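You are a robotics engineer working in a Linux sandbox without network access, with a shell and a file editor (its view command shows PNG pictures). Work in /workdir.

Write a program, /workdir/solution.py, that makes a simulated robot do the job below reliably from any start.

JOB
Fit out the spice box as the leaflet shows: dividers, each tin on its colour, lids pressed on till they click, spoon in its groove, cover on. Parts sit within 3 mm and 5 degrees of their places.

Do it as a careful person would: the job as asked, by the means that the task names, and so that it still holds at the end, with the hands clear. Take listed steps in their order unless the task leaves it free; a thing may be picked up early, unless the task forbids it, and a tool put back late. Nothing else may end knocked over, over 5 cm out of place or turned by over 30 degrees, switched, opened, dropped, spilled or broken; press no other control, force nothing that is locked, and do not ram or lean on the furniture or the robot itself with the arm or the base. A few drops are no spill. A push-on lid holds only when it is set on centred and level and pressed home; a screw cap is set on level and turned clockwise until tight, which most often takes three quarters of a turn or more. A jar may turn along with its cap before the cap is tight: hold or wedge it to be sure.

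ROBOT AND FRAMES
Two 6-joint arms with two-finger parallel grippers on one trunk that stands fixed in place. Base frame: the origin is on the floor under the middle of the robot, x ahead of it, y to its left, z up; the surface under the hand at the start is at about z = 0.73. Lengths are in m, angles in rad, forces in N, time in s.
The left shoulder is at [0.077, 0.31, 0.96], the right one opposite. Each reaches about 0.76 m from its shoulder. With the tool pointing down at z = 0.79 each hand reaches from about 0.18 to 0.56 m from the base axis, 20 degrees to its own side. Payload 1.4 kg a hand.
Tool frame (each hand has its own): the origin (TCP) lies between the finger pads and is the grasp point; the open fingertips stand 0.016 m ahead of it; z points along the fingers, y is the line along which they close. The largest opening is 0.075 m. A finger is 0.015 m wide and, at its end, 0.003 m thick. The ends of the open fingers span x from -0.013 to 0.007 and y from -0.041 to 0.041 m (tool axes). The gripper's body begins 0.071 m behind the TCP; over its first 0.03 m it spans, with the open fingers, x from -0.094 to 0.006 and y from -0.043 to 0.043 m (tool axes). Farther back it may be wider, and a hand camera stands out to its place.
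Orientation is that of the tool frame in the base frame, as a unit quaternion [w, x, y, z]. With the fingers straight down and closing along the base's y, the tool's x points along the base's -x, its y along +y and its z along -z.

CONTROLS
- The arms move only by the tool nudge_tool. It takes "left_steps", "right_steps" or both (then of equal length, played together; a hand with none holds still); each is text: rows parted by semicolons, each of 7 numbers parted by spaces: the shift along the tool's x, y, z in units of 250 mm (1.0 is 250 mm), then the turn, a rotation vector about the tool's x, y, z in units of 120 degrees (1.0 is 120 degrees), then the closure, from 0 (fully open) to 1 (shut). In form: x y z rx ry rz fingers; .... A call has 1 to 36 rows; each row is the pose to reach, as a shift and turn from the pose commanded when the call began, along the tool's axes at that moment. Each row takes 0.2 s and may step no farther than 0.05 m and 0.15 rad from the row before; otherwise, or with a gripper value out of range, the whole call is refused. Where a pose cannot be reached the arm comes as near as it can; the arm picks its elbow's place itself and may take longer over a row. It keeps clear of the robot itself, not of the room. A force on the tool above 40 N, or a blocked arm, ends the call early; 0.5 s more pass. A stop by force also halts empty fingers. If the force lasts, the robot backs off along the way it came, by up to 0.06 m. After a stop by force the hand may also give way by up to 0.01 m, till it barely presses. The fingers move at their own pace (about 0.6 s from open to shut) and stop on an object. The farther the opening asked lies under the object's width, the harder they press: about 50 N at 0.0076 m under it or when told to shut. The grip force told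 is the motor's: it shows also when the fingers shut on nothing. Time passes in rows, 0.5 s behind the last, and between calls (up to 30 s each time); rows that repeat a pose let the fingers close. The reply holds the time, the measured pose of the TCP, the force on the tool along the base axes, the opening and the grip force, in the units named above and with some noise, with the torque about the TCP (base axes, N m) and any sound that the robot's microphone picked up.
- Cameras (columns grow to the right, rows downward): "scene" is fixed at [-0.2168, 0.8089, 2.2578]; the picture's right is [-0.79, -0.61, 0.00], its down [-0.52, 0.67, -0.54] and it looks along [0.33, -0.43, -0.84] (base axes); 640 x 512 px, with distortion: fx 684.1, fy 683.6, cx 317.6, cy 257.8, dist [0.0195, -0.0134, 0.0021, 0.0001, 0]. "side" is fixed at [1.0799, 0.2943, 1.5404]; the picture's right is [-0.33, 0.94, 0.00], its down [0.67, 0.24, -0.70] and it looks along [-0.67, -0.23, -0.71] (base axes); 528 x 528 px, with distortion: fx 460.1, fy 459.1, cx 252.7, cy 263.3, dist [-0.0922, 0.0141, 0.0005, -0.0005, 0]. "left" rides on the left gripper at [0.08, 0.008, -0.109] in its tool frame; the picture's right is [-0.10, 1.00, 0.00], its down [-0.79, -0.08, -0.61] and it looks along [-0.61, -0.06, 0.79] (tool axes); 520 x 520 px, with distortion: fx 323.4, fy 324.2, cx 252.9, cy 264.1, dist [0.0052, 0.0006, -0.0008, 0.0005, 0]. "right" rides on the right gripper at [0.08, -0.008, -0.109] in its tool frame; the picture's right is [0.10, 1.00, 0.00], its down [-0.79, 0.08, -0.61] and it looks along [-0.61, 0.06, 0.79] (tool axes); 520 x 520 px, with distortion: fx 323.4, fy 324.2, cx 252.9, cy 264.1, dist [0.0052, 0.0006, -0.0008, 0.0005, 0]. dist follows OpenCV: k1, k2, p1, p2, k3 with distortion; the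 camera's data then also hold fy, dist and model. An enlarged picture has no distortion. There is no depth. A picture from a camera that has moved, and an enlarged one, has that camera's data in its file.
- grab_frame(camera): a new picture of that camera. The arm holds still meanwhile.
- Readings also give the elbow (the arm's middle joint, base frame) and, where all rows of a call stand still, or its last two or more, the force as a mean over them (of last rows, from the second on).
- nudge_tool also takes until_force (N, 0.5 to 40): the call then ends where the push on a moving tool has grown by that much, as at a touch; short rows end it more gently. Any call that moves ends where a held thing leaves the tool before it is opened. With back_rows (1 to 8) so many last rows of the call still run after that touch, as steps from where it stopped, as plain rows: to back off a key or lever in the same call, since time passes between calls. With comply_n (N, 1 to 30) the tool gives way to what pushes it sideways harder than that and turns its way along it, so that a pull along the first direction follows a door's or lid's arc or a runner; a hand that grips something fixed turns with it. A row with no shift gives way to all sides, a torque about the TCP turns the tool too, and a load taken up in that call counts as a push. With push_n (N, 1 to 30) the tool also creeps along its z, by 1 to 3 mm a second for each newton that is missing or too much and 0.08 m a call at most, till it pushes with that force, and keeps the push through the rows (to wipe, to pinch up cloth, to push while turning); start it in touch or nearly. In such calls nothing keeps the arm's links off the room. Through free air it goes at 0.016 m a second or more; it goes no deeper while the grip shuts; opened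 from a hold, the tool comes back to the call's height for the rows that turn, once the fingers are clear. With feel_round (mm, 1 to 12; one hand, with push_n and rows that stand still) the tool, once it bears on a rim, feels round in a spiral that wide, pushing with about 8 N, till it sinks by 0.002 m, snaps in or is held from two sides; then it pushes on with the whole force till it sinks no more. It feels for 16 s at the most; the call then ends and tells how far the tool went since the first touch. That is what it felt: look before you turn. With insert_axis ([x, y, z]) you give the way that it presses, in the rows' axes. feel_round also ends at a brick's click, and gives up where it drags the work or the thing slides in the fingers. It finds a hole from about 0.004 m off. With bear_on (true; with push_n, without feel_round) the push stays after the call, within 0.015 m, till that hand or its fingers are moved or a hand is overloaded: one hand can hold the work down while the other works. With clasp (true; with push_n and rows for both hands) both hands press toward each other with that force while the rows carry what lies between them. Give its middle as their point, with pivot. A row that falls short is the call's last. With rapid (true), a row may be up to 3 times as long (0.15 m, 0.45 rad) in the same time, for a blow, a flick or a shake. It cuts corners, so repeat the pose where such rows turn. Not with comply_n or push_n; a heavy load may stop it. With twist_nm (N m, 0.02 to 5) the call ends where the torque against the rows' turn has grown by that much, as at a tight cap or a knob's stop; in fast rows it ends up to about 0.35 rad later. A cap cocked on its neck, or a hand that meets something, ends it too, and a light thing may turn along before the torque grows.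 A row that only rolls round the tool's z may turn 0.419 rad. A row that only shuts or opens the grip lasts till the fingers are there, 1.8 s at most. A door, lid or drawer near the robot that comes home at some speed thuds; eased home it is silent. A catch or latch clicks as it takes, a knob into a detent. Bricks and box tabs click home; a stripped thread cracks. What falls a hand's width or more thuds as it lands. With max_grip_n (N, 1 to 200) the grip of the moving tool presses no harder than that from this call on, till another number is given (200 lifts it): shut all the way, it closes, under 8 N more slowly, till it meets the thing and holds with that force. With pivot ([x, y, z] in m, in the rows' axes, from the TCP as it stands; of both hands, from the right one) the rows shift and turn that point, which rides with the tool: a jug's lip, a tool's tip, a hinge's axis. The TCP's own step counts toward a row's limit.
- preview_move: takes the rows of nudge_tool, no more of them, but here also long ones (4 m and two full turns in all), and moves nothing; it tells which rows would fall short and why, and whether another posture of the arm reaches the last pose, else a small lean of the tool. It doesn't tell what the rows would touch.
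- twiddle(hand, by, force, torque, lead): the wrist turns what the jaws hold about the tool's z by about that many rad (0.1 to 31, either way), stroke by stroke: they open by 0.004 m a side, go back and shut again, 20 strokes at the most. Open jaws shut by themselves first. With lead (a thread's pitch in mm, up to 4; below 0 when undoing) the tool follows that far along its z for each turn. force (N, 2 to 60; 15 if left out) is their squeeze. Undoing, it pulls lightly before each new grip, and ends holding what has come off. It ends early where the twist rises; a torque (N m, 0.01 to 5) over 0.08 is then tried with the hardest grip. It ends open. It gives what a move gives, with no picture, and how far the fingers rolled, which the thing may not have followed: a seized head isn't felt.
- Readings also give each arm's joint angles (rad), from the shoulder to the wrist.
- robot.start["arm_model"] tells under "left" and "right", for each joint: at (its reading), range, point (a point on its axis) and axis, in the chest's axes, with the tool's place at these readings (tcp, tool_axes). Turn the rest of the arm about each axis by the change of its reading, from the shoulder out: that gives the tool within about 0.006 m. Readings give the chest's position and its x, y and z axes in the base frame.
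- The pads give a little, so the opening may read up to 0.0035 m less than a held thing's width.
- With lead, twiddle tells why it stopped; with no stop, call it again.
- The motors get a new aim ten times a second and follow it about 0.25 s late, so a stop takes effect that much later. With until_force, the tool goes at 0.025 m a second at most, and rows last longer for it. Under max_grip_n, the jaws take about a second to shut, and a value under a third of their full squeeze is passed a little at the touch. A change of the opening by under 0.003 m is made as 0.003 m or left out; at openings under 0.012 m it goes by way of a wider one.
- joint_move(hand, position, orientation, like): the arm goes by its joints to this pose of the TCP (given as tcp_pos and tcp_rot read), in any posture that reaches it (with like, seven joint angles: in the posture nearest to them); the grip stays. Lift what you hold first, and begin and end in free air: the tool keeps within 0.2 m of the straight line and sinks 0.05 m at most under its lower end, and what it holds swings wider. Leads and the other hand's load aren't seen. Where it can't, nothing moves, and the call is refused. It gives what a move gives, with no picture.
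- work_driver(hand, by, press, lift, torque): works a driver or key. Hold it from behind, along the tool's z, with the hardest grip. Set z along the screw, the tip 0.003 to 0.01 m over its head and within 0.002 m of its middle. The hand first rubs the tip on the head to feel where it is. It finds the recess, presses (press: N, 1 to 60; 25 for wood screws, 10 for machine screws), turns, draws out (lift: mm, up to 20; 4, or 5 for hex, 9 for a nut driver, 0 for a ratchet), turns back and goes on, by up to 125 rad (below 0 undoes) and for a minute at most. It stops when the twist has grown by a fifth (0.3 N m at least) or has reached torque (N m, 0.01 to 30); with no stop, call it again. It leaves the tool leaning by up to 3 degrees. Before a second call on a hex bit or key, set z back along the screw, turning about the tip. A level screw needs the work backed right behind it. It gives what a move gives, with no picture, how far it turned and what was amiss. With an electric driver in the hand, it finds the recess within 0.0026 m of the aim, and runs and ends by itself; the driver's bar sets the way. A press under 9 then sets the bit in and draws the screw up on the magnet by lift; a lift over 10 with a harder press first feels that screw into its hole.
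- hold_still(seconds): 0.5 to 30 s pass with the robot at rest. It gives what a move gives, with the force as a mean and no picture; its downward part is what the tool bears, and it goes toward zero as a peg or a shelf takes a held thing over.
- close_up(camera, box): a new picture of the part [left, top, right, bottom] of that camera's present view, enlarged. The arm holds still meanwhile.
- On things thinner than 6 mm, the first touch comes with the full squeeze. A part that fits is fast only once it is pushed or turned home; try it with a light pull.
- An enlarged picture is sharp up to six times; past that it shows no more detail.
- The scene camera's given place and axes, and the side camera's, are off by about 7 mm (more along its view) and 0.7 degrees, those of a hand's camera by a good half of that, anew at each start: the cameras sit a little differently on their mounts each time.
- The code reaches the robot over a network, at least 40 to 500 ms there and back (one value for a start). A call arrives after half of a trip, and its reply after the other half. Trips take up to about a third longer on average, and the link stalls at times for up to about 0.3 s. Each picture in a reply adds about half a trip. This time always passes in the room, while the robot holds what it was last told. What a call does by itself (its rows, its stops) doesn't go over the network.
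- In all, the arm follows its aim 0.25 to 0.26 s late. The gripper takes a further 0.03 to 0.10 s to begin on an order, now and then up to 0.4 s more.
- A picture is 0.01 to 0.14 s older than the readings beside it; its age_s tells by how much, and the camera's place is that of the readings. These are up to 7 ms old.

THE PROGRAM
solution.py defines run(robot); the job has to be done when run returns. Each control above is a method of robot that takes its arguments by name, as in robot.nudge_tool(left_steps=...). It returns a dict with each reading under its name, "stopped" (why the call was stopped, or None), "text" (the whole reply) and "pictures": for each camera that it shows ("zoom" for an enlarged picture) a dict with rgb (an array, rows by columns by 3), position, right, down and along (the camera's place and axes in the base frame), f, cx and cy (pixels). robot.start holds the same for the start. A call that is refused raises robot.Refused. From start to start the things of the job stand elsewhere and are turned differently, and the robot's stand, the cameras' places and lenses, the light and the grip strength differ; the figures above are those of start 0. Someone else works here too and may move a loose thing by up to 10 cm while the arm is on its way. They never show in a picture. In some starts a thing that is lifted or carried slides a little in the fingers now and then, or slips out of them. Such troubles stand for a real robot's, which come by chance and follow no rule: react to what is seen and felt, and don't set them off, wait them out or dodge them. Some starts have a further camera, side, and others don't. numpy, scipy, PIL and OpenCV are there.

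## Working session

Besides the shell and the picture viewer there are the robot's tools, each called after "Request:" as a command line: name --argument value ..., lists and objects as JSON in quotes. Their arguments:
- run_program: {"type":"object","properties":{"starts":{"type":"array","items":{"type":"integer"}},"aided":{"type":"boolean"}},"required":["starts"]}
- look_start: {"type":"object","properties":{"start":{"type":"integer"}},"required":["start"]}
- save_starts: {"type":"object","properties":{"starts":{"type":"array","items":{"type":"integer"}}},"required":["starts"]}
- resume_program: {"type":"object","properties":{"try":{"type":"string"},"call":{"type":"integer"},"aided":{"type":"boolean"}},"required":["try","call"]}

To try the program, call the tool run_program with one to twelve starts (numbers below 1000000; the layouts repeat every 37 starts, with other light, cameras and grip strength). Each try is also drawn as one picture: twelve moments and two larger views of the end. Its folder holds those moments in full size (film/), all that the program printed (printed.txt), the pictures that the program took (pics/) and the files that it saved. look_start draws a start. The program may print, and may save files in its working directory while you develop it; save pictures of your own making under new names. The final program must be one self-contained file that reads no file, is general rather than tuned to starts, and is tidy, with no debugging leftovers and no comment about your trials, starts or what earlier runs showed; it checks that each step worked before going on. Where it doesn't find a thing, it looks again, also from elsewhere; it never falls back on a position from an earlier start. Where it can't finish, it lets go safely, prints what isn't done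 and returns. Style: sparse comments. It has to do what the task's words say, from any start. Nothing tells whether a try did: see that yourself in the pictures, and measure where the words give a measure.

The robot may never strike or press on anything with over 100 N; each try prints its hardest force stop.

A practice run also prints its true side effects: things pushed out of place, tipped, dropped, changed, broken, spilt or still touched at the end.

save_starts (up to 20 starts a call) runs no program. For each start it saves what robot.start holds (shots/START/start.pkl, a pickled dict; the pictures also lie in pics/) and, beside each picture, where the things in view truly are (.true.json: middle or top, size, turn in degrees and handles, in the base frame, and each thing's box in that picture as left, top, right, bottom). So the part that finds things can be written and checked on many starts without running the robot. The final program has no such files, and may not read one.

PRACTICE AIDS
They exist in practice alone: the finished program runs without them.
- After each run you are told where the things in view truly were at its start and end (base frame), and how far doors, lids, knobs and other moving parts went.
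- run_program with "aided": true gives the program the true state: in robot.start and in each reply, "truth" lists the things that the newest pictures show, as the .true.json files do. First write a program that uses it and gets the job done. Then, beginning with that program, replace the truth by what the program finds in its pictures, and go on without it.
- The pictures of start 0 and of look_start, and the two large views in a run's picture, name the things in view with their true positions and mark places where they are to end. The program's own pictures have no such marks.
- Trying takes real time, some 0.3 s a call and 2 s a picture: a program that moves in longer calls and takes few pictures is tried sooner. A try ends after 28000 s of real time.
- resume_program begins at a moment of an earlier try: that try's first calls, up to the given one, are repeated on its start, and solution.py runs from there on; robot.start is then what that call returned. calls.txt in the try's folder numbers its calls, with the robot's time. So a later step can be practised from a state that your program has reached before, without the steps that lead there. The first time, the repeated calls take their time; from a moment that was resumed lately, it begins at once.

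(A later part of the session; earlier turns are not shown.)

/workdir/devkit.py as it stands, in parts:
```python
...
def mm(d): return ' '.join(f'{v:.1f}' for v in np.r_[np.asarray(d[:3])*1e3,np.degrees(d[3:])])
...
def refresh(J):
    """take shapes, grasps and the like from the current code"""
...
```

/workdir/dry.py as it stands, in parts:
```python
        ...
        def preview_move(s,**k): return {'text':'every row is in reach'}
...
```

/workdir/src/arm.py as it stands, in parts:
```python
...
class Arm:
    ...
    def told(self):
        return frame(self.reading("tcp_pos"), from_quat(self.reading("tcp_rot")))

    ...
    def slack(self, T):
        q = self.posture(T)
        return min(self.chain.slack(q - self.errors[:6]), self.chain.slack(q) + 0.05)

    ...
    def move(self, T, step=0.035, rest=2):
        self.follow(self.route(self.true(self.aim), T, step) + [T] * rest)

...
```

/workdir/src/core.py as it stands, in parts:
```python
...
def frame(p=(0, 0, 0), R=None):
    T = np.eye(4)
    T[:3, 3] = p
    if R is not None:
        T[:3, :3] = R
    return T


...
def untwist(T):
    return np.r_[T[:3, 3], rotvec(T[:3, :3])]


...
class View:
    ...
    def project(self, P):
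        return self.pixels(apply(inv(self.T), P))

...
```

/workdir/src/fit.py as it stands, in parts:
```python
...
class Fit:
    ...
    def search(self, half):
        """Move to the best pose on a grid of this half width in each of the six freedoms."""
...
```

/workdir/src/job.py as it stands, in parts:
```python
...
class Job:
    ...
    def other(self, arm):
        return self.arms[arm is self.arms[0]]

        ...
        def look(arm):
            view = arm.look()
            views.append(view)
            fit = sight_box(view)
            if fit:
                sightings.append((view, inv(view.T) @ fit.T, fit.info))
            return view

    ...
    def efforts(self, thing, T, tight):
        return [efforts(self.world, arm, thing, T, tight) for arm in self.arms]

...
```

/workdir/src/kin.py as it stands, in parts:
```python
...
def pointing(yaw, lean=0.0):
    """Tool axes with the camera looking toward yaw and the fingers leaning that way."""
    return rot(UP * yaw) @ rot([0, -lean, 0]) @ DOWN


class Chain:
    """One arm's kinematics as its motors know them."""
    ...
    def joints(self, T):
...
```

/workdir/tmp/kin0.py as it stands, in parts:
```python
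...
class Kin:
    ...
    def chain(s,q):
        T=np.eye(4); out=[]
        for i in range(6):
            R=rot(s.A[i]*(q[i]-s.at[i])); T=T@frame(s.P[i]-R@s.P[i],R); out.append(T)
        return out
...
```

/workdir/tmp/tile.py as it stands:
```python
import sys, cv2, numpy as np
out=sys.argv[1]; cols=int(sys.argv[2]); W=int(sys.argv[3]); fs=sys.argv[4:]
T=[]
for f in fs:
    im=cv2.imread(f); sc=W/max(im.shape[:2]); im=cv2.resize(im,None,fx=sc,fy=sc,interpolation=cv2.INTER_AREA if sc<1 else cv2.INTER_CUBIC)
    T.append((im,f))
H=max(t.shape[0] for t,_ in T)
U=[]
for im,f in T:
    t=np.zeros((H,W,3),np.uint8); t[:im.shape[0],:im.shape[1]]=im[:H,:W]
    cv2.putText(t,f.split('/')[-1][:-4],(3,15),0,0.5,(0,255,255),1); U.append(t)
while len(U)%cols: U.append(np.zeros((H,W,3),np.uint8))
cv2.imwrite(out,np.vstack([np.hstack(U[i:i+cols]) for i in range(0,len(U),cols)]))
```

View /workdir/runs/032_start8/film.png

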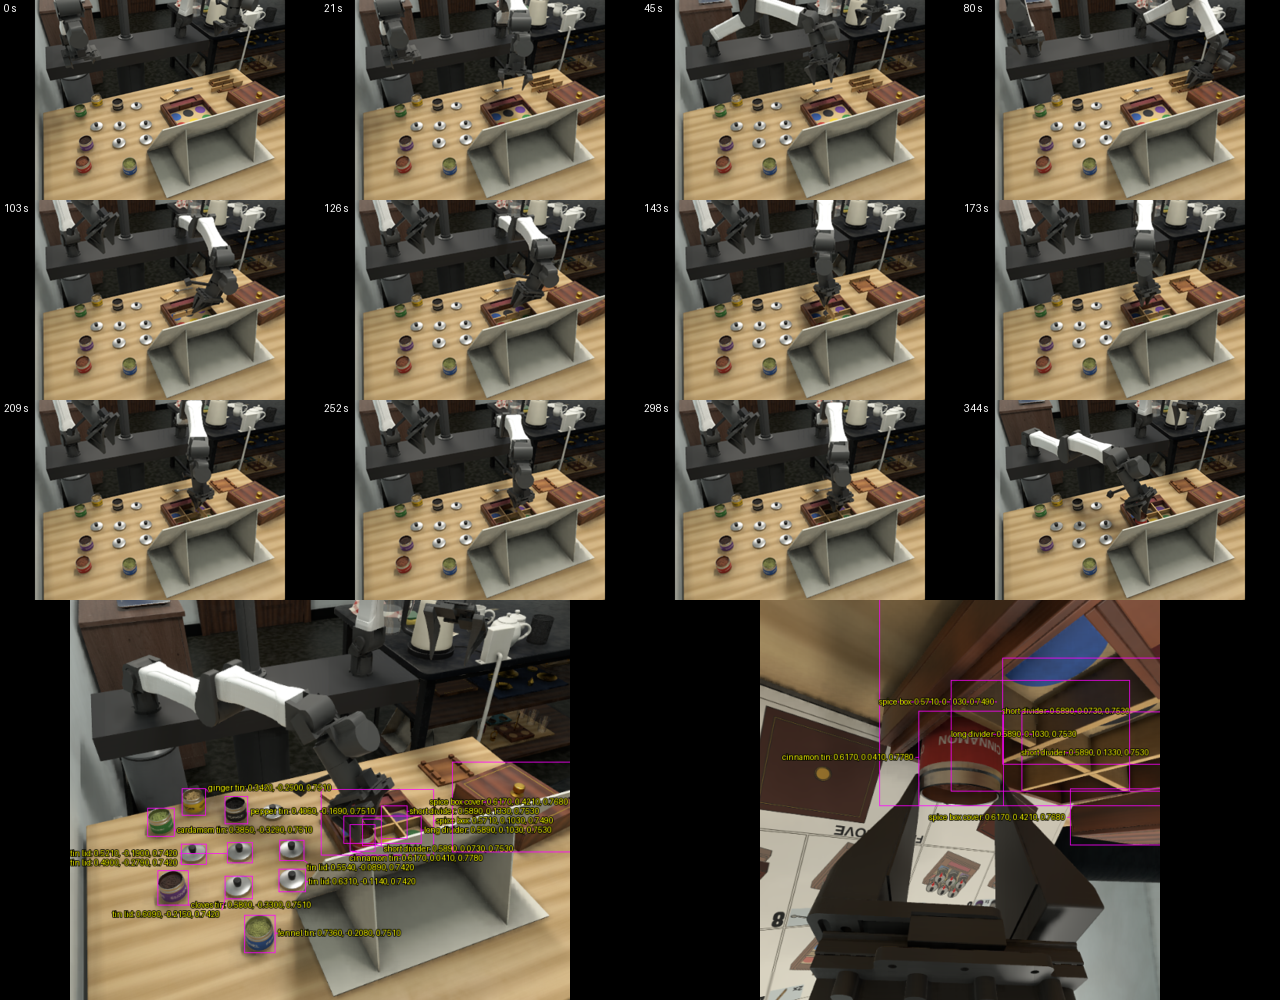

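```bash
cd /workdir; python - <<'E'
import pickle
for s in (0,3,8,12):
    L=pickle.load(open(f'runs/032_start{s}/log.pkl','rb')); print(s,len(L),'%.0f s real'%L[-1][3])
E
cat > tmp/ck.py <<'E'
import sys; sys.path.insert(0,'/workdir')
from devkit import *; from job import *
def load(start,name):
    """latest checkpoint with this name whose start matches"""
    L=pickle.load(open(sorted(glob.glob(f'/workdir/runs/*_start{start}/log.pkl'))[-1],'rb'))
    best=None
    for f in sorted(glob.glob('/workdir/ck/*.pkl'),key=os.path.getmtime,reverse=True):
        J,n,nm=pickle.load(open(f,'rb'))
        if nm==name and J.start0['left_tcp_pos']==pickle.load(open(f'/workdir/shots/{start}/start.pkl','rb'))['left_tcp_pos']:
            import devkit
            for a in J.arms: a.lens=a.lens or 1
            devkit.refresh(J); return J
E
cat > tmp/t1.py <<'E'
from tmp.ck import *
J=load(12,'l14'); W=J.world; s=W.spoon
print(mm(untwist(s.T)))
for a in J.arms:
    print(a.name,a.chain.base,np.degrees(a.chain.range).round())
    for T,p in((s.T,False),(W.box.T@s.seat,True)):
        e=efforts(W,a,s,T,p); print([ (round(np.degrees(g.lean)),round(c[0],1)) for g,c in zip(s.grasps,e) if np.isfinite(c[0])][:30])
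E
./py tmp/t1.py
```

```text
0 975 1556 s real
3 866 1294 s real
8 199 284 s real
12 662 988 s real
193.4 92.2 729.4 -0.2 -0.3 -72.4
left [0.1 0.3] [[-148.  173.]
 [ -88.  118.]
 [   2.  175.]
 [ -88.   88.]
 [   2.  178.]
 [-118.  118.]]
[]
[(-15, np.float64(0.7)), (-10, np.float64(0.5)), (-5, np.float64(0.5)), (0, np.float64(0.4)), (5, np.float64(0.4)), (10, np.float64(0.4)), (15, np.float64(0.4)), (20, np.float64(0.4)), (25, np.float64(0.5)), (30, np.float64(0.5)), (35, np.float64(0.5)), (40, np.float64(0.6)), (-15, np.float64(0.6)), (-10, np.float64(0.5)), (-5, np.float64(0.5)), (0, np.float64(0.4)), (5, np.float64(0.4)), (10, np.float64(0.4)), (15, np.float64(0.4)), (20, np.float64(0.4)), (25, np.float64(0.5)), (30, np.float64(0.5)), (35, np.float64(0.5)), (40, np.float64(0.6)), (-15, np.float64(0.6)), (-10, np.float64(0.5)), (-5, np.float64(0.4)), (0, np.float64(0.4)), (5, np.float64(0.4)), (10, np.float64(0.4))]
right [ 0.1 -0.3] [[-148.  173.]
 [ -88.  118.]
 [   2.  175.]
 [ -88.   88.]
 [   2.  178.]
 [-118.  118.]]
[]
[]
```

```bash
cd /workdir && cat > solution.py <<'E'
import sys; sys.path.insert(0,'/workdir')
from devkit import *
from job import *
@harness
def run(R):
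    J=Job(R); arm=J.arms[0]
    for yaw in (-np.pi/2,0,np.pi):
      for z in (0.745,):
        for x in (0.2,0.18,0.17,0.16,0.15,0.14,0.12):
            T=frame((x,0.08,z),pointing(yaw,0))
            d=untwist(inv(arm.told())@T)/ROW
            r=R.preview_move(left_steps=' '.join('%.4f'%v for v in [*d,0]))
            print('%.1f %.2f %.2f'%(yaw,x,arm.chain.slack(arm.chain.joints(T))),r['text'][:130].replace('\n',' '))
    # leaflet
    arm.move(frame((0.40,0.2,0.93),pointing(-0.1,0.95)))
    arm.look()
    for b in ([0,0,260,260],[260,0,520,260],[130,60,390,320]): arm.look(b)
    arm.move(frame((0.3,0.2,1.0),pointing(-0.1,0.0)))
    arm.move(frame((0.3,0.1,0.95),pointing(-1.9,0.0))); arm.look()
    arm.move(frame((0.24,0.1,0.95),pointing(-1.57,0.0))); arm.look()
E
```

```text
(no output)
```

Request:
run_program --starts '[0]'

```text
start 0: the program ran to its end; ended at 19 s after 31 calls; force stops 0; side effects: none; picture: runs/033_start0/film.png
truly, at the start (base frame, m): spice box middle [0.515, 0.132, 0.749], turned -97.0 degrees; long divider middle [0.387, 0.411, 0.749], turned -75.0 degrees; short divider middle [0.355, 0.402, 0.749], turned -75.0 degrees; short divider middle [0.322, 0.393, 0.749], turned -75.0 degrees; cardamom tin middle [0.441, -0.033, 0.751], turned -157.0 degrees; ginger tin middle [0.277, -0.081, 0.751], turned -19.0 degrees; cinnamon tin middle [0.477, -0.176, 0.751], turned -102.0 degrees; cloves tin middle [0.352, -0.193, 0.751], turned 137.0 degrees; pepper tin middle [0.421, -0.284, 0.751], turned -115.0 degrees; fennel tin middle [0.362, -0.037, 0.751], turned 23.0 degrees; steel spice spoon middle [0.339, 0.245, 0.733], turned 124.0 degrees; spice box cover middle [0.528, 0.37, 0.768], turned -88.0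 degrees; tin lid middle [0.555, -0.028, 0.742], turned 154.0 degrees; tin lid middle [0.39, -0.114, 0.742], turned -167.0 degrees; tin lid middle [0.335, -0.327, 0.742], turned -169.0 degrees; tin lid middle [0.687, -0.237, 0.742], turned -78.0 degrees
truly, at the end (base frame, m): spice box middle [0.515, 0.132, 0.749], turned -97.0 degrees; long divider middle [0.387, 0.411, 0.749], turned -75.0 degrees; short divider middle [0.355, 0.402, 0.749], turned -75.0 degrees; short divider middle [0.322, 0.393, 0.749], turned -75.0 degrees; cardamom tin middle [0.441, -0.033, 0.751], turned -157.0 degrees; ginger tin middle [0.277, -0.081, 0.751], turned -19.0 degrees; cinnamon tin middle [0.477, -0.176, 0.751], turned -102.0 degrees; cloves tin middle [0.352, -0.193, 0.751], turned 137.0 degrees; pepper tin middle [0.421, -0.284, 0.751], turned -115.0 degrees; fennel tin middle [0.362, -0.037, 0.751], turned 23.0 degrees; steel spice spoon middle [0.339, 0.245, 0.733], turned 124.0 degrees; spice box cover middle [0.528, 0.37, 0.768], turned -88.0 degrees; tin lid middle [0.555, -0.028, 0.742], turned 154.0 degrees; tin lid middle [0.39, -0.114, 0.742], turned -167.0 degrees; tin lid middle [0.335, -0.327, 0.742], turned -169.0 degrees; tin lid middle [0.687, -0.237, 0.742], turned -78.0 degrees
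 0.646 rad; no clear posture re
-1.6 0.15 0.52 left hand would fall short: row 1 (row 1: the arm would meet the robot's body; short by 0.199 m and 0.681 rad; no clear posture re
-1.6 0.14 0.52 left hand would fall short: row 1 (row 1: the arm would meet the robot's body; short by 0.213 m and 0.733 rad; no clear posture re
-1.6 0.12 0.53 left hand would fall short: row 1 (row 1: the arm would meet the robot's body; short by 0.239 m and 0.803 rad; no clear posture re
0.0 0.20 0.51 left hand would fall short: row 1 (row 1: the arm would meet the robot's body; short by 0.019 m and 0.0 rad; no clear posture reac
0.0 0.18 0.53 left hand would fall short: row 1 (row 1: the arm would meet the robot's body; short by 0.019 m and 0.0 rad; no clear posture reac
0.0 0.17 0.53 left hand would fall short: row 1 (row 1: the arm would meet the robot's body; short by 0.018 m and 0.0 rad; no clear posture reac
0.0 0.16 0.54 left hand would fall short: row 1 (row 1: the arm would meet the robot's body; short by 0.241 m and 0.0 rad; no clear posture reac
0.0 0.15 0.55 left hand would fall short: row 1 (row 1: the arm would meet the robot's body; short by 0.256 m and 0.0 rad; no clear posture reac
0.0 0.14 0.55 left hand would fall short: row 1 (row 1: the arm would meet the robot's body; short by 0.27 m and 0.0 rad; no clear posture reach
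0.0 0.12 0.56 left hand would fall short: row 1 (row 1: the arm would meet the robot's body; short by 0.289 m and 0.017 rad; no clear posture re
3.1 0.20 0.08 left hand would fall short: row 1 (row 1: joint 6 at its end (1 is at the shoulder); short by 0.18 m and 1.257 rad; no clear postu
3.1 0.18 0.16 left hand would fall short: row 1 (row 1: joint 6 at its end (1 is at the shoulder); short by 0.183 m and 1.274 rad; no clear post
3.1 0.17 0.20 left hand would fall short: row 1 (row 1: the arm would meet the robot's body; short by 0.192 m and 1.326 rad; no clear posture re
3.1 0.16 0.24 left hand would fall short: row 1 (row 1: the arm would meet the robot's body; short by 0.205 m and 1.414 rad; no clear posture re
3.1 0.15 0.28 left hand would fall short: row 1 (row 1: the arm would meet the robot's body; short by 0.219 m and 1.501 rad; no clear posture re
3.1 0.14 0.33 left hand would fall short: row 1 (row 1: the arm would meet the robot's body; short by 0.23 m and 1.571 rad; no clear posture rea
3.1 0.12 0.42 left hand would fall short: row 1 (row 1: the arm would meet the robot's body; short by 0.249 m and 1.676 rad; no clear posture re
```

```bash
cd /workdir && head -8 runs/033_start0/printed.txt | cut -c1-140; ls runs/033_start0/pics/*.png; ./py tmp/tile.py tmp/a.jpg 3 400 runs/033_start0/pics/00[1-9]*.png
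```

```text
-1.6 0.20 0.50 left hand would fall short: row 1 (row 1: the arm would meet the robot's body; short by 0.125 m and 0.436 rad; no clear postu
-1.6 0.18 0.51 left hand would fall short: row 1 (row 1: the arm would meet the robot's body; short by 0.155 m and 0.541 rad; no clear postu
-1.6 0.17 0.51 left hand would fall short: row 1 (row 1: the arm would meet the robot's body; short by 0.169 m and 0.593 rad; no clear postu
-1.6 0.16 0.52 left hand would fall short: row 1 (row 1: the arm would meet the robot's body; short by 0.183 m and 0.646 rad; no clear postu
-1.6 0.15 0.52 left hand would fall short: row 1 (row 1: the arm would meet the robot's body; short by 0.199 m and 0.681 rad; no clear postu
-1.6 0.14 0.52 left hand would fall short: row 1 (row 1: the arm would meet the robot's body; short by 0.213 m and 0.733 rad; no clear postu
-1.6 0.12 0.53 left hand would fall short: row 1 (row 1: the arm would meet the robot's body; short by 0.239 m and 0.803 rad; no clear postu
0.0 0.20 0.51 left hand would fall short: row 1 (row 1: the arm would meet the robot's body; short by 0.019 m and 0.0 rad; no clear posture 
runs/033_start0/pics/000_left.png
runs/033_start0/pics/000_right.png
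runs/033_start0/pics/000_scene.png
runs/033_start0/pics/000_side.png
runs/033_start0/pics/024_left.png
runs/033_start0/pics/025_zoom.png
runs/033_start0/pics/026_zoom.png
runs/033_start0/pics/027_zoom.png
runs/033_start0/pics/031_left.png
runs/033_start0/pics/034_left.png[ WARN:0@0.011] global loadsave.cpp:275 findDecoder imread_('runs/033_start0/pics/00[1-9]*.png'): can't open/read file: check file path/integrity
Traceback (most recent call last):
  File "/workdir/tmp/tile.py", line 5, in <module>
    im=cv2.imread(f); sc=W/max(im.shape[:2]); im=cv2.resize(im,None,fx=sc,fy=sc,interpolation=cv2.INTER_AREA if sc<1 else cv2.INTER_CUBIC)
                               ^^^^^^^^
AttributeError: 'NoneType' object has no attribute 'shape'
```

View /workdir/tmp/a.jpg

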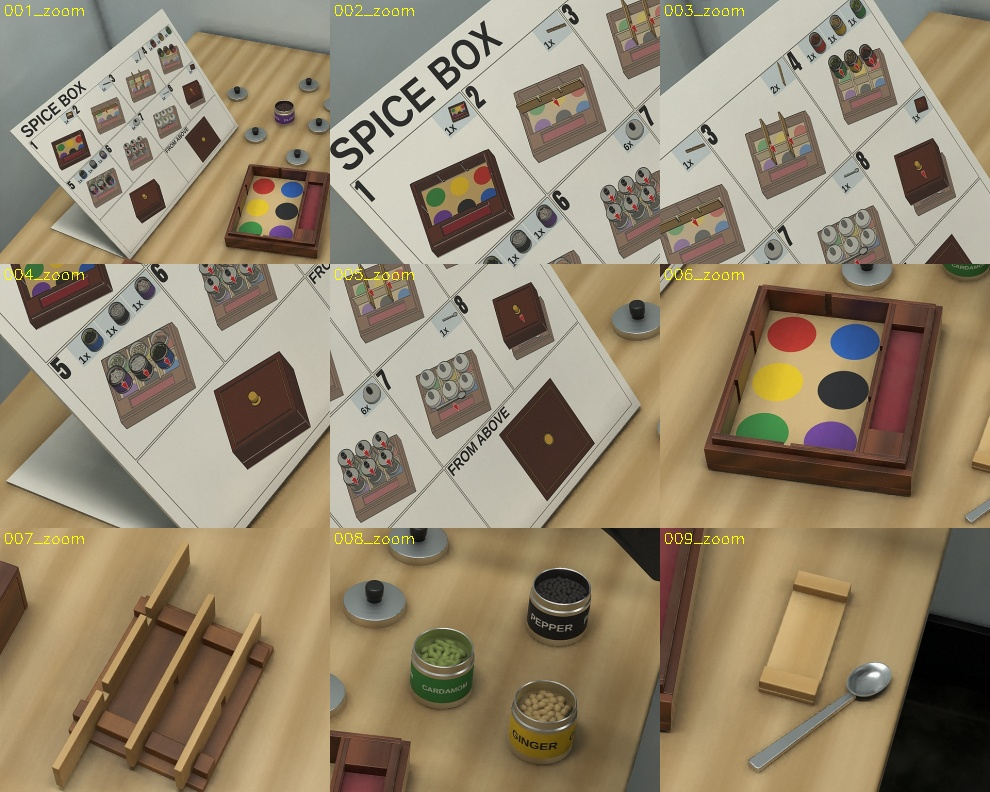

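```bash
cd /workdir && ./py tmp/tile.py tmp/a.jpg 3 400 runs/033_start0/pics/0[23]*.png; python - <<'E'
import pickle
L=pickle.load(open('runs/033_start0/log.pkl','rb'))
print(L[1][2]['text']); print(L[8][2]['text']); print(L[1][2].keys())
E
```

```text
left hand would fall short: row 1 (row 1: the arm would meet the robot's body; short by 0.125 m and 0.436 rad; no clear posture reaches the last pose from here; it does with the tool turned by [0.0, 0.524, 0.0] rad about the base axes)
left hand would fall short: row 1 (row 1: the arm would meet the robot's body; short by 0.019 m and 0.0 rad; no clear posture reaches the last pose from here; it does with the tool turned by [-0.192, 0.192, 0.0] rad about the base axes)
dict_keys(['stopped', 'text', 'left hand would fall short'])
```

View /workdir/tmp/a.jpg

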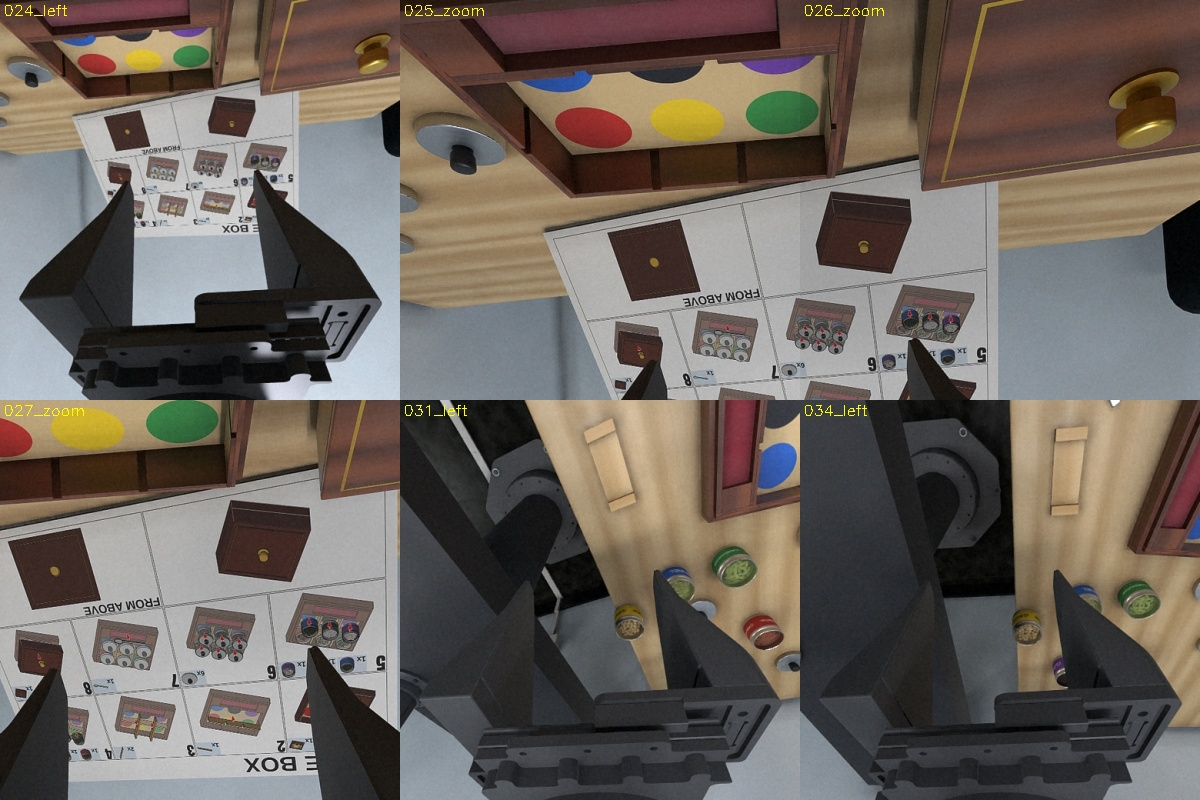

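```bash
cd /workdir && cat > solution.py <<'E'
import sys; sys.path.insert(0,'/workdir')
from devkit import *
from job import *
@harness
def run(R):
    J=Job(R); arm=J.arms[0]; rng=np.random.default_rng(1); out=[]
    arm.move(frame((0.36,0.25,0.97),pointing(0,0))); told=arm.aim
    for k in range(420):
        y,z=rng.uniform(-0.05,0.55),rng.choice([0.74,0.76,rng.uniform(0.76,0.95)])
        Rm=pointing(rng.uniform(-2.4,1.6),rng.uniform(-0.45,0.5))@rot([rng.uniform(-0.4,0.4)*(k%2),0,0])
        P=[frame((0.36,y,0.93),Rm),frame((0.36,y,z),Rm)]+[frame((x,y,z),Rm) for x in np.arange(0.30,0.075,-0.01)]
        if min(arm.chain.slack(arm.chain.joints(T)) for T in P[:14])<0.03: continue
        r=R.preview_move(left_steps='; '.join(' '.join('%.4f'%v for v in [*untwist(inv(told)@T)/ROW,0.5]) for T in P))
        out.append((P,r['text']))
    pickle.dump(out,open('guard.pkl','wb')); print(len(out))
    arm.move(frame((0.46,0.16,0.93),pointing(-0.1,0.95)))
    v=arm.look(); uv=v.project(np.array([0.72,0.03,0.83]))
    for b in ([130,130,330,330],[150,170,270,290],[120,140,220,240],[190,180,280,270]): arm.look(b)
E
```

```text
(no output)
```

Request:
run_program --starts '[0]'

```text
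start 0: the program ran to its end; ended at 81 s after 292 calls; force stops 0; side effects: none; picture: runs/034_start0/film.png
truly, at the start (base frame, m): spice box middle [0.515, 0.132, 0.749], turned -97.0 degrees; long divider middle [0.387, 0.411, 0.749], turned -75.0 degrees; short divider middle [0.355, 0.402, 0.749], turned -75.0 degrees; short divider middle [0.322, 0.393, 0.749], turned -75.0 degrees; cardamom tin middle [0.441, -0.033, 0.751], turned -157.0 degrees; ginger tin middle [0.277, -0.081, 0.751], turned -19.0 degrees; cinnamon tin middle [0.477, -0.176, 0.751], turned -102.0 degrees; cloves tin middle [0.352, -0.193, 0.751], turned 137.0 degrees; pepper tin middle [0.421, -0.284, 0.751], turned -115.0 degrees; fennel tin middle [0.362, -0.037, 0.751], turned 23.0 degrees; steel spice spoon middle [0.339, 0.245, 0.733], turned 124.0 degrees; spice box cover middle [0.528, 0.37, 0.768], turned -88.0 degrees; tin lid middle [0.555, -0.028, 0.742], turned 154.0 degrees; tin lid middle [0.39, -0.114, 0.742], turned -167.0 degrees; tin lid middle [0.335, -0.327, 0.742], turned -169.0 degrees; tin lid middle [0.687, -0.237, 0.742], turned -78.0 degrees
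truly, at the end (base frame, m): spice box middle [0.515, 0.132, 0.749], turned -97.0 degrees; long divider middle [0.387, 0.411, 0.749], turned -75.0 degrees; short divider middle [0.355, 0.402, 0.749], turned -75.0 degrees; short divider middle [0.322, 0.393, 0.749], turned -75.0 degrees; cardamom tin middle [0.441, -0.033, 0.751], turned -157.0 degrees; ginger tin middle [0.277, -0.081, 0.751], turned -19.0 degrees; cinnamon tin middle [0.477, -0.176, 0.751], turned -102.0 degrees; cloves tin middle [0.352, -0.193, 0.751], turned 137.0 degrees; pepper tin middle [0.421, -0.284, 0.751], turned -115.0 degrees; fennel tin middle [0.362, -0.037, 0.751], turned 23.0 degrees; steel spice spoon middle [0.339, 0.245, 0.733], turned 124.0 degrees; spice box cover middle [0.528, 0.37, 0.768], turned -88.0 degrees; tin lid middle [0.555, -0.028, 0.742], turned 154.0 degrees; tin lid middle [0.39, -0.114, 0.742], turned -167.0 degrees; tin lid middle [0.335, -0.327, 0.742], turned -169.0 degrees; tin lid middle [0.687, -0.237, 0.742], turned -78.0 degrees
285
```

```bash
cd /workdir && ./py tmp/tile.py tmp/a.jpg 2 520 $(ls runs/034_start0/pics/*zoom.png | sed -n '1p;4p'); cat > tmp/t1.py <<'E'
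from tmp.ck import *
import re
D=pickle.load(open('runs/034_start0/guard.pkl','rb'))
for P,t in D[:6]: print(t[:260])
E
./py tmp/t1.py
```

```text
left hand would fall short: row 11, 12, 13, 14, 15, 16, 17, 18, 19, 20, 21, 22, 23, 24, 25 (row 11: the arm would meet the robot's body; short by 0.005 m and 0.0 rad; no clear posture reaches the last pose from here)
left hand would fall short: row 11, 12, 13, 14, 15, 16, 17, 18, 19, 20, 21, 22, 23, 24, 25 (row 11: the arm would meet the robot's body; short by 0.005 m and 0.0 rad; no clear posture reaches the last pose from here)
left hand would fall short: row 10, 11, 12, 13, 14, 15, 16, 17, 18, 19, 20, 21, 22, 23, 24, 25 (row 10: the arm would meet the robot's body; short by 0.01 m and 0.0 rad; no clear posture reaches the last pose from here)
left hand would fall short: row 18, 19, 20, 21, 22, 23, 24, 25 (row 18: the arm would meet the robot's body; short by 0.006 m and 0.0 rad; no clear posture reaches the last pose from here)
every row is in reach
left hand would fall short: row 10, 11, 12, 13, 14, 15, 16, 17, 18, 19, 20, 21, 22, 23, 24, 25 (row 10: the arm would meet the robot's body; short by 0.008 m and 0.0 rad; no clear posture reaches the last pose from here)
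```

View /workdir/tmp/a.jpg

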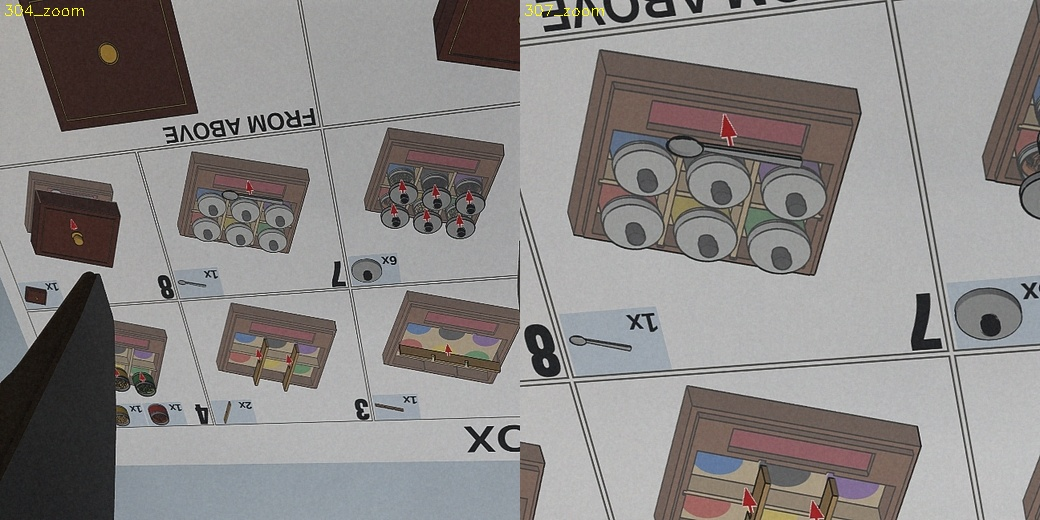

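```bash
cd /workdir && cat > tmp/t1.py <<'E'
from tmp.ck import *
import re
from scipy.optimize import least_squares
D=pickle.load(open('runs/034_start0/guard.pkl','rb'))
B=[]; free=[]; other={}
for P,t in D:
    m=re.search(r'\(row (\d+): ([^;]*); short by ([\d.]+) m and ([\d.]+)',t)
    if not m: free+=P[2:]; continue
    k=int(m[1])-1; other[m[2]]=other.get(m[2],0)+1
    if "robot's body" in m[2] and k>2:
        B.append(frame([float(m[3]),0,0])@P[k]); free+=P[2:k]
print(other,len(B),len(free))
B=np.array(B); pickle.dump((B,free),open('tmp/guard.pkl','wb'))
ch=Chain(pickle.load(open('shots/0/start.pkl','rb')),'left'); print(ch.wrist, ch.point)
# support function view: for low poses, x of TCP at the boundary against direction of -x in tool frame
for T in sorted(B,key=lambda T:np.arctan2(*(-T[0,:2])[::-1])):
    if T[2,3]<0.765 and abs(T[0,2])<0.12: print('y %.2f z %.3f x %.3f dir'%(T[1,3],T[2,3],T[0,3]),np.round(-T[0,:3],2).tolist())
E
./py tmp/t1.py
```

```text
{"the arm would meet the robot's body": 244, 'the arm would meet the other arm': 13, 'joint 6 at its end (1 is at the shoulder)': 8} 243 2596
[-0.  -0.  -0.2] [[0.1 0.3 0.9]
 [0.1 0.3 1. ]
 [0.3 0.3 1. ]
 [0.6 0.3 1. ]
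 [0.7 0.3 1.1]
 [0.7 0.3 1. ]]
y 0.19 z 0.740 x 0.270 dir [-0.59, -0.8, -0.02]
y 0.09 z 0.740 x 0.263 dir [-0.57, -0.81, 0.08]
y 0.27 z 0.740 x 0.266 dir [-0.54, -0.84, 0.02]
y 0.10 z 0.740 x 0.259 dir [-0.46, -0.88, 0.05]
y 0.10 z 0.760 x 0.265 dir [-0.46, -0.89, -0.05]
y 0.20 z 0.760 x 0.263 dir [-0.43, -0.9, -0.04]
y 0.27 z 0.760 x 0.245 dir [-0.22, -0.97, 0.02]
y 0.22 z 0.760 x 0.248 dir [-0.2, -0.98, -0.06]
y 0.16 z 0.740 x 0.239 dir [-0.17, -0.98, 0.04]
y 0.12 z 0.740 x 0.243 dir [-0.17, -0.99, -0.03]
y 0.16 z 0.760 x 0.239 dir [-0.14, -0.99, 0.0]
y 0.18 z 0.740 x 0.238 dir [-0.11, -0.99, -0.01]
y 0.10 z 0.740 x 0.232 dir [-0.06, -1.0, 0.02]
y 0.29 z 0.760 x 0.236 dir [-0.04, -0.99, -0.1]
y 0.26 z 0.760 x 0.229 dir [-0.02, -1.0, 0.01]
y 0.19 z 0.740 x 0.228 dir [0.01, -1.0, -0.0]
y 0.10 z 0.760 x 0.228 dir [0.05, -1.0, -0.01]
y -0.01 z 0.740 x 0.229 dir [0.07, -1.0, -0.03]
y 0.18 z 0.760 x 0.229 dir [0.1, -0.99, -0.02]
y 0.24 z 0.740 x 0.224 dir [0.16, -0.99, 0.06]
y 0.48 z 0.740 x 0.218 dir [0.17, -0.98, 0.06]
y 0.15 z 0.760 x 0.231 dir [0.21, -0.97, -0.09]
y 0.11 z 0.740 x 0.224 dir [0.23, -0.97, 0.04]
y 0.40 z 0.760 x 0.227 dir [0.27, -0.96, -0.02]
y 0.42 z 0.760 x 0.220 dir [0.31, -0.94, 0.11]
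y 0.03 z 0.740 x 0.231 dir [0.33, -0.94, -0.1]
y 0.07 z 0.760 x 0.228 dir [0.33, -0.94, -0.06]
y 0.27 z 0.760 x 0.225 dir [0.37, -0.93, 0.01]
y 0.36 z 0.761 x 0.231 dir [0.39, -0.92, -0.1]
y 0.50 z 0.740 x 0.203 dir [0.41, -0.91, 0.04]
y 0.30 z 0.740 x 0.196 dir [0.44, -0.9, 0.01]
y 0.23 z 0.740 x 0.220 dir [0.46, -0.89, 0.04]
y 0.38 z 0.740 x 0.222 dir [0.57, -0.82, -0.04]
y 0.12 z 0.760 x 0.215 dir [0.57, -0.82, 0.08]
y 0.31 z 0.740 x 0.211 dir [0.61, -0.78, 0.12]
y 0.36 z 0.740 x 0.216 dir [0.65, -0.76, 0.0]
y 0.44 z 0.760 x 0.219 dir [0.68, -0.73, -0.06]
y 0.52 z 0.740 x 0.161 dir [0.71, -0.7, 0.07]
y 0.07 z 0.760 x 0.218 dir [0.73, -0.68, -0.1]
y 0.50 z 0.760 x 0.205 dir [0.74, -0.66, 0.1]
y 0.30 z 0.740 x 0.240 dir [0.76, -0.65, -0.08]
y 0.20 z 0.760 x 0.246 dir [0.79, -0.61, -0.09]
y 0.47 z 0.760 x 0.205 dir [0.8, -0.6, 0.04]
y 0.41 z 0.760 x 0.202 dir [0.81, -0.58, 0.07]
y 0.45 z 0.760 x 0.201 dir [0.82, -0.57, 0.08]
y 0.21 z 0.740 x 0.229 dir [0.85, -0.52, 0.1]
y 0.53 z 0.760 x 0.124 dir [0.85, -0.52, 0.01]
y 0.09 z 0.760 x 0.256 dir [0.89, -0.46, -0.02]
y 0.26 z 0.740 x 0.236 dir [0.89, -0.44, 0.08]
y 0.09 z 0.740 x 0.264 dir [0.92, -0.4, -0.05]
y 0.22 z 0.760 x 0.195 dir [0.93, -0.36, 0.0]
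y -0.04 z 0.760 x 0.255 dir [0.95, -0.32, -0.02]
y 0.19 z 0.760 x 0.182 dir [0.96, -0.25, 0.09]
y 0.28 z 0.740 x 0.248 dir [0.99, -0.13, 0.08]
y 0.05 z 0.740 x 0.241 dir [0.98, 0.2, 0.1]
y 0.19 z 0.760 x 0.262 dir [0.98, 0.22, -0.03]
y 0.18 z 0.740 x 0.260 dir [0.97, 0.26, -0.0]
y 0.44 z 0.740 x 0.237 dir [0.94, 0.32, 0.11]
y 0.09 z 0.740 x 0.270 dir [0.92, 0.39, -0.06]
y 0.13 z 0.740 x 0.264 dir [0.86, 0.5, -0.03]
y 0.21 z 0.760 x 0.197 dir [0.85, 0.51, 0.11]
y 0.27 z 0.740 x 0.240 dir [0.84, 0.53, 0.06]
y 0.30 z 0.740 x 0.264 dir [0.84, 0.55, -0.05]
y 0.29 z 0.740 x 0.235 dir [0.82, 0.57, 0.09]
y 0.07 z 0.740 x 0.262 dir [0.75, 0.65, -0.08]
y 0.27 z 0.740 x 0.254 dir [0.74, 0.67, -0.08]
y 0.02 z 0.740 x 0.257 dir [0.72, 0.69, -0.06]
y 0.34 z 0.760 x 0.252 dir [0.7, 0.71, -0.1]
y 0.16 z 0.760 x 0.212 dir [0.69, 0.73, 0.01]
y 0.11 z 0.740 x 0.257 dir [0.67, 0.73, -0.1]
y 0.38 z 0.740 x 0.228 dir [0.67, 0.74, 0.06]
y 0.16 z 0.740 x 0.253 dir [0.59, 0.8, -0.12]
y 0.20 z 0.740 x 0.206 dir [0.58, 0.82, -0.04]
y 0.25 z 0.740 x 0.206 dir [0.55, 0.84, 0.02]
y 0.30 z 0.760 x 0.214 dir [0.53, 0.84, 0.1]
y 0.43 z 0.760 x 0.222 dir [0.53, 0.85, 0.08]
y 0.22 z 0.760 x 0.216 dir [0.49, 0.87, 0.08]
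y 0.39 z 0.740 x 0.239 dir [0.48, 0.88, -0.07]
y 0.36 z 0.740 x 0.240 dir [0.46, 0.88, -0.09]
y 0.16 z 0.760 x 0.232 dir [0.42, 0.9, -0.08]
y 0.24 z 0.760 x 0.225 dir [0.42, 0.91, -0.03]
y 0.36 z 0.760 x 0.226 dir [0.39, 0.92, -0.03]
y 0.49 z 0.760 x 0.125 dir [0.36, 0.93, -0.07]
y 0.30 z 0.760 x 0.226 dir [0.36, 0.93, -0.03]
y 0.20 z 0.760 x 0.227 dir [0.3, 0.95, -0.03]
y 0.14 z 0.740 x 0.218 dir [0.27, 0.95, 0.12]
y 0.48 z 0.740 x 0.219 dir [0.21, 0.97, -0.1]
y 0.51 z 0.760 x 0.214 dir [0.18, 0.98, -0.08]
y 0.26 z 0.740 x 0.225 dir [0.17, 0.98, 0.03]
y 0.45 z 0.740 x 0.229 dir [0.11, 0.99, -0.03]
y 0.45 z 0.740 x 0.190 dir [0.11, 0.99, 0.03]
y 0.48 z 0.760 x 0.198 dir [0.1, 0.99, -0.03]
y 0.28 z 0.740 x 0.226 dir [0.07, 1.0, 0.02]
y 0.31 z 0.740 x 0.226 dir [0.05, 1.0, 0.02]
y 0.25 z 0.740 x 0.228 dir [0.01, 1.0, -0.0]
y 0.29 z 0.760 x 0.228 dir [-0.0, 1.0, 0.0]
```

```bash
cd /workdir && cat > tmp/t2.py <<'E'
from tmp.ck import *
from scipy.optimize import least_squares
B,free=pickle.load(open('tmp/guard.pkl','rb')); F=np.array(free[::3])
np.set_printoptions(precision=3)
def dist(p,T):
    x1,z0,z1,y1=p[:4]; S=p[4:].reshape(-1,4); S=np.vstack([S,S*[1,-1,1,1]])
    P=np.einsum('nij,kj->nki',T[:,:3,:3],S[:,:3])+T[:,None,:3,3]
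    g=np.stack([P[...,0]-x1,np.abs(P[...,1])-y1,np.maximum(z0-P[...,2],P[...,2]-z1)],-1)
    return (np.linalg.norm(np.maximum(g,0),axis=-1)+np.minimum(g.max(-1),0)-S[:,3]).min(1)
def res(p): return np.r_[dist(p,B),np.minimum(dist(p,F),0),0.02*(p-p0)]
best=None
rng=np.random.default_rng(0)
for it in range(14):
    S0=np.array([[-.08,.04,-.085,.03],[0,.04,-.085,.03],[.085,.02,-.12,.03],[-.04,0,-.17,.04],[-.03,.03,-.04,.02]])+rng.normal(0,.012,(5,4))
    p0=np.r_[.15,.8,.89,.45,S0.ravel()]
    r=least_squares(res,p0,loss='soft_l1',f_scale=.003,max_nfev=40)
    if best is None or r.cost<best.cost: best=r
p=best.x; print(p[:4]); print(p[4:].reshape(-1,4)); d=dist(p,B); print(np.percentile(d,[0,2,10,50,90,98,100])*1e3, np.percentile(dist(p,F),[0,1])*1e3)
for i in np.argsort(-abs(d))[:8]: print('%.1f'%(d[i]*1e3),B[i][:3,3],-B[i][0,:3])
E
time ./py tmp/t2.py
```

```text
[0.155 0.798 0.866 0.427]
[[-0.081  0.038 -0.055  0.036]
 [-0.001  0.052 -0.057  0.021]
 [ 0.091 -0.012 -0.132  0.016]
 [-0.043 -0.034 -0.074  0.038]
 [ 0.003  0.04   0.009  0.014]]
[-14.2   -10.603  -3.142   0.349   3.632  36.575  57.457] [-13.258  -6.347]
57.5 [0.156 0.241 0.946] [ 0.876  0.479 -0.056]
55.6 [0.236 0.351 0.885] [ 0.943  0.267 -0.199]
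55.2 [0.112 0.004 0.944] [ 0.916  0.287 -0.281]
45.8 [0.165 0.344 0.934] [ 0.739 -0.669  0.074]
43.1 [0.109 0.109 0.93 ] [-0.606 -0.742 -0.286]
35.3 [0.159 0.362 0.915] [ 0.275 -0.928  0.251]
34.4 [0.11  0.06  0.924] [ 0.819  0.483 -0.309]
-14.2 [0.242 0.029 0.74 ] [ 0.467 -0.85  -0.243]
real	0m40.317s
user	1m8.148s
sys	0m2.325s
```

```bash
cd /workdir && cp runs/034_start0/guard.pkl tmp/guard_open.pkl && python - <<'E'
s=open('solution.py').read()
s=s.replace("arm.move(frame((0.36,0.25,0.97),pointing(0,0)));","arm.closure=1-0.02/OPEN; arm.move(frame((0.36,0.25,0.97),pointing(0,0)));").replace("0.5]) for T in P","arm.closure]) for T in P").replace("rng.choice([0.74,0.76,rng.uniform(0.76,0.95)])","rng.choice([0.737,rng.uniform(0.76,0.95)])").replace('default_rng(1)','default_rng(2)')
s=s[:s.index("    arm.move(frame((0.46")]
open('solution.py','w').write(s)
E
```

```text
(no output)
```

Request:
run_program --starts '[0]'

```text
start 0: the program ran to its end; ended at 78 s after 294 calls; force stops 0; side effects: none; picture: runs/035_start0/film.png
truly, at the start (base frame, m): spice box middle [0.515, 0.132, 0.749], turned -97.0 degrees; long divider middle [0.387, 0.411, 0.749], turned -75.0 degrees; short divider middle [0.355, 0.402, 0.749], turned -75.0 degrees; short divider middle [0.322, 0.393, 0.749], turned -75.0 degrees; cardamom tin middle [0.441, -0.033, 0.751], turned -157.0 degrees; ginger tin middle [0.277, -0.081, 0.751], turned -19.0 degrees; cinnamon tin middle [0.477, -0.176, 0.751], turned -102.0 degrees; cloves tin middle [0.352, -0.193, 0.751], turned 137.0 degrees; pepper tin middle [0.421, -0.284, 0.751], turned -115.0 degrees; fennel tin middle [0.362, -0.037, 0.751], turned 23.0 degrees; steel spice spoon middle [0.339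, 0.245, 0.733], turned 124.0 degrees; spice box cover middle [0.528, 0.37, 0.768], turned -88.0 degrees; tin lid middle [0.555, -0.028, 0.742], turned 154.0 degrees; tin lid middle [0.39, -0.114, 0.742], turned -167.0 degrees; tin lid middle [0.335, -0.327, 0.742], turned -169.0 degrees; tin lid middle [0.687, -0.237, 0.742], turned -78.0 degrees
truly, at the end (base frame, m): spice box middle [0.515, 0.132, 0.749], turned -97.0 degrees; long divider middle [0.387, 0.411, 0.749], turned -75.0 degrees; short divider middle [0.355, 0.402, 0.749], turned -75.0 degrees; short divider middle [0.322, 0.393, 0.749], turned -75.0 degrees; cardamom tin middle [0.441, -0.033, 0.751], turned -157.0 degrees; ginger tin middle [0.277, -0.081, 0.751], turned -19.0 degrees; cinnamon tin middle [0.477, -0.176, 0.751], turned -102.0 degrees; cloves tin middle [0.352, -0.193, 0.751], turned 137.0 degrees; pepper tin middle [0.421, -0.284, 0.751], turned -115.0 degrees; fennel tin middle [0.362, -0.037, 0.751], turned 23.0 degrees; steel spice spoon middle [0.339, 0.245, 0.733], turned 124.0 degrees; spice box cover middle [0.528, 0.37, 0.768], turned -88.0 degrees; tin lid middle [0.555, -0.028, 0.742], turned 154.0 degrees; tin lid middle [0.39, -0.114, 0.742], turned -167.0 degrees; tin lid middle [0.335, -0.327, 0.742], turned -169.0 degrees; tin lid middle [0.687, -0.237, 0.742], turned -78.0 degrees
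293
```

```bash
cd /workdir && cp runs/035_start0/guard.pkl tmp/guard_shut.pkl && cat > tmp/t2.py <<'E'
from tmp.ck import *
import re
from scipy.optimize import least_squares
np.set_printoptions(precision=4)
def loadg(f):
    B=[];free=[]
    for P,t in pickle.load(open(f,'rb')):
        m=re.search(r'\(row (\d+): ([^;]*); short by ([\d.]+) m and ([\d.]+)',t)
        if not m: free+=P[2:]; continue
        k=int(m[1])-1
        if "robot's body" in m[2] and k>2: B.append(frame([float(m[3])-.0015,0,0])@P[k]); free+=P[2:k]
    return np.array(B),np.array(free[::4])
D=[(o,*loadg(f'tmp/guard_{n}.pkl')) for n,o in(('open',.075),('shut',.02))]
def pts(p,o):
    a,b,w,z0,z1,cx,cz,cw=p
    V=np.vstack([FINGER,[[.007,.025,-.07],[-.07,.025,-.07]]])+[0,o/2,0]
    V=np.vstack([V]+[(V*s+np.roll(V,1,0)*(1-s))[1:7] for s in(.25,.5,.75)]); V=np.vstack([V,V*[1,-1,1]])
    body=np.array([[x,y,z] for x in np.linspace(a,b,4) for y in np.linspace(-w,w,3) for z in np.linspace(z0,z1,3)])
    cam=np.array([[x,y,z] for x in (cx-.04,cx) for y in (-cw,cw) for z in (cz,cz-.03)])
    return np.vstack([V,body,cam])
def dist(p,T,o,parts=False):
    x1,z0,z1,y1,m,rs,rm=p[:7]; P=np.einsum('nij,kj->nki',T[:,:3,:3],pts(p[7:],o))+T[:,None,:3,3]
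    g=np.stack([P[...,0]-x1,np.abs(P[...,1])-y1,np.maximum(z0-P[...,2],P[...,2]-z1)],-1)
    d=np.linalg.norm(np.maximum(g,0),axis=-1)+np.minimum(g.max(-1),0)
    sh=np.maximum(np.hypot(P[...,0]-.077,P[...,1]-.31)-rs,.87-P[...,2]); ma=np.maximum(np.hypot(P[...,0],P[...,1])-rm,.87-P[...,2])
    return np.minimum(d,np.minimum(sh,ma)).min(1)-m
p0=np.array([.155,.8,.866,.43,.013,.05,.05, -.094,.006,.043,-.071,-.11,.095,-.11,.02])
def res(p): return np.concatenate([np.r_[dist(p,B,o),np.minimum(dist(p,F,o),0)] for o,B,F in D]+[.05*(p-p0)])
p=least_squares(res,p0,loss='soft_l1',f_scale=.002,max_nfev=40).x; print(p[:7],p[7:])
for o,B,F in D:
    d=dist(p,B,o); print(np.percentile(d,[0,2,10,50,90,98,100])*1e3, np.percentile(dist(p,F,o),[0,1])*1e3)
    for i in np.argsort(-abs(d))[:5]: print('%.1f'%(d[i]*1e3),B[i][:3,3].round(3),-B[i][0,:3].round(2))
E
time ./py tmp/t2.py
```

```text
[ 0.1722  0.7929  0.8676  0.4495 -0.008   0.0479  0.0235] [-0.0862 -0.0232  0.0402 -0.0654 -0.1015  0.0945 -0.1105  0.0134]
[-25.082  -11.823   -2.9745  -0.0234   6.4569  12.631   23.8242] [-11.7982  -2.8794]
-25.1 [0.178 0.299 0.913] [ 0.54 -0.81 -0.23]
23.8 [0.111 0.186 0.903] [ 0.97 -0.16 -0.19]
-22.0 [0.135 0.218 0.899] [ 0.28 -0.96 -0.05]
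21.1 [0.163 0.132 0.903] [ 0.54 -0.82 -0.2 ]
17.1 [0.107 0.109 0.93 ] [-0.61 -0.74 -0.29]
[-28.188  -10.0368  -5.2205   0.1161   6.3901  13.8784  20.1071] [-28.0958  -2.3601]
-28.2 [0.139 0.2   0.931] [ 0.28 -0.95 -0.15]
-23.0 [0.146 0.342 0.945] [ 0.11  0.95 -0.29]
20.1 [0.203 0.344 0.91 ] [-0.56 -0.83 -0.01]
15.4 [0.137 0.271 0.906] [-0.38 -0.93  0.05]
15.2 [0.159 0.271 0.911] [ 0.28 -0.96 -0.04]
real	0m16.946s
user	0m17.499s
sys	0m1.592s
```

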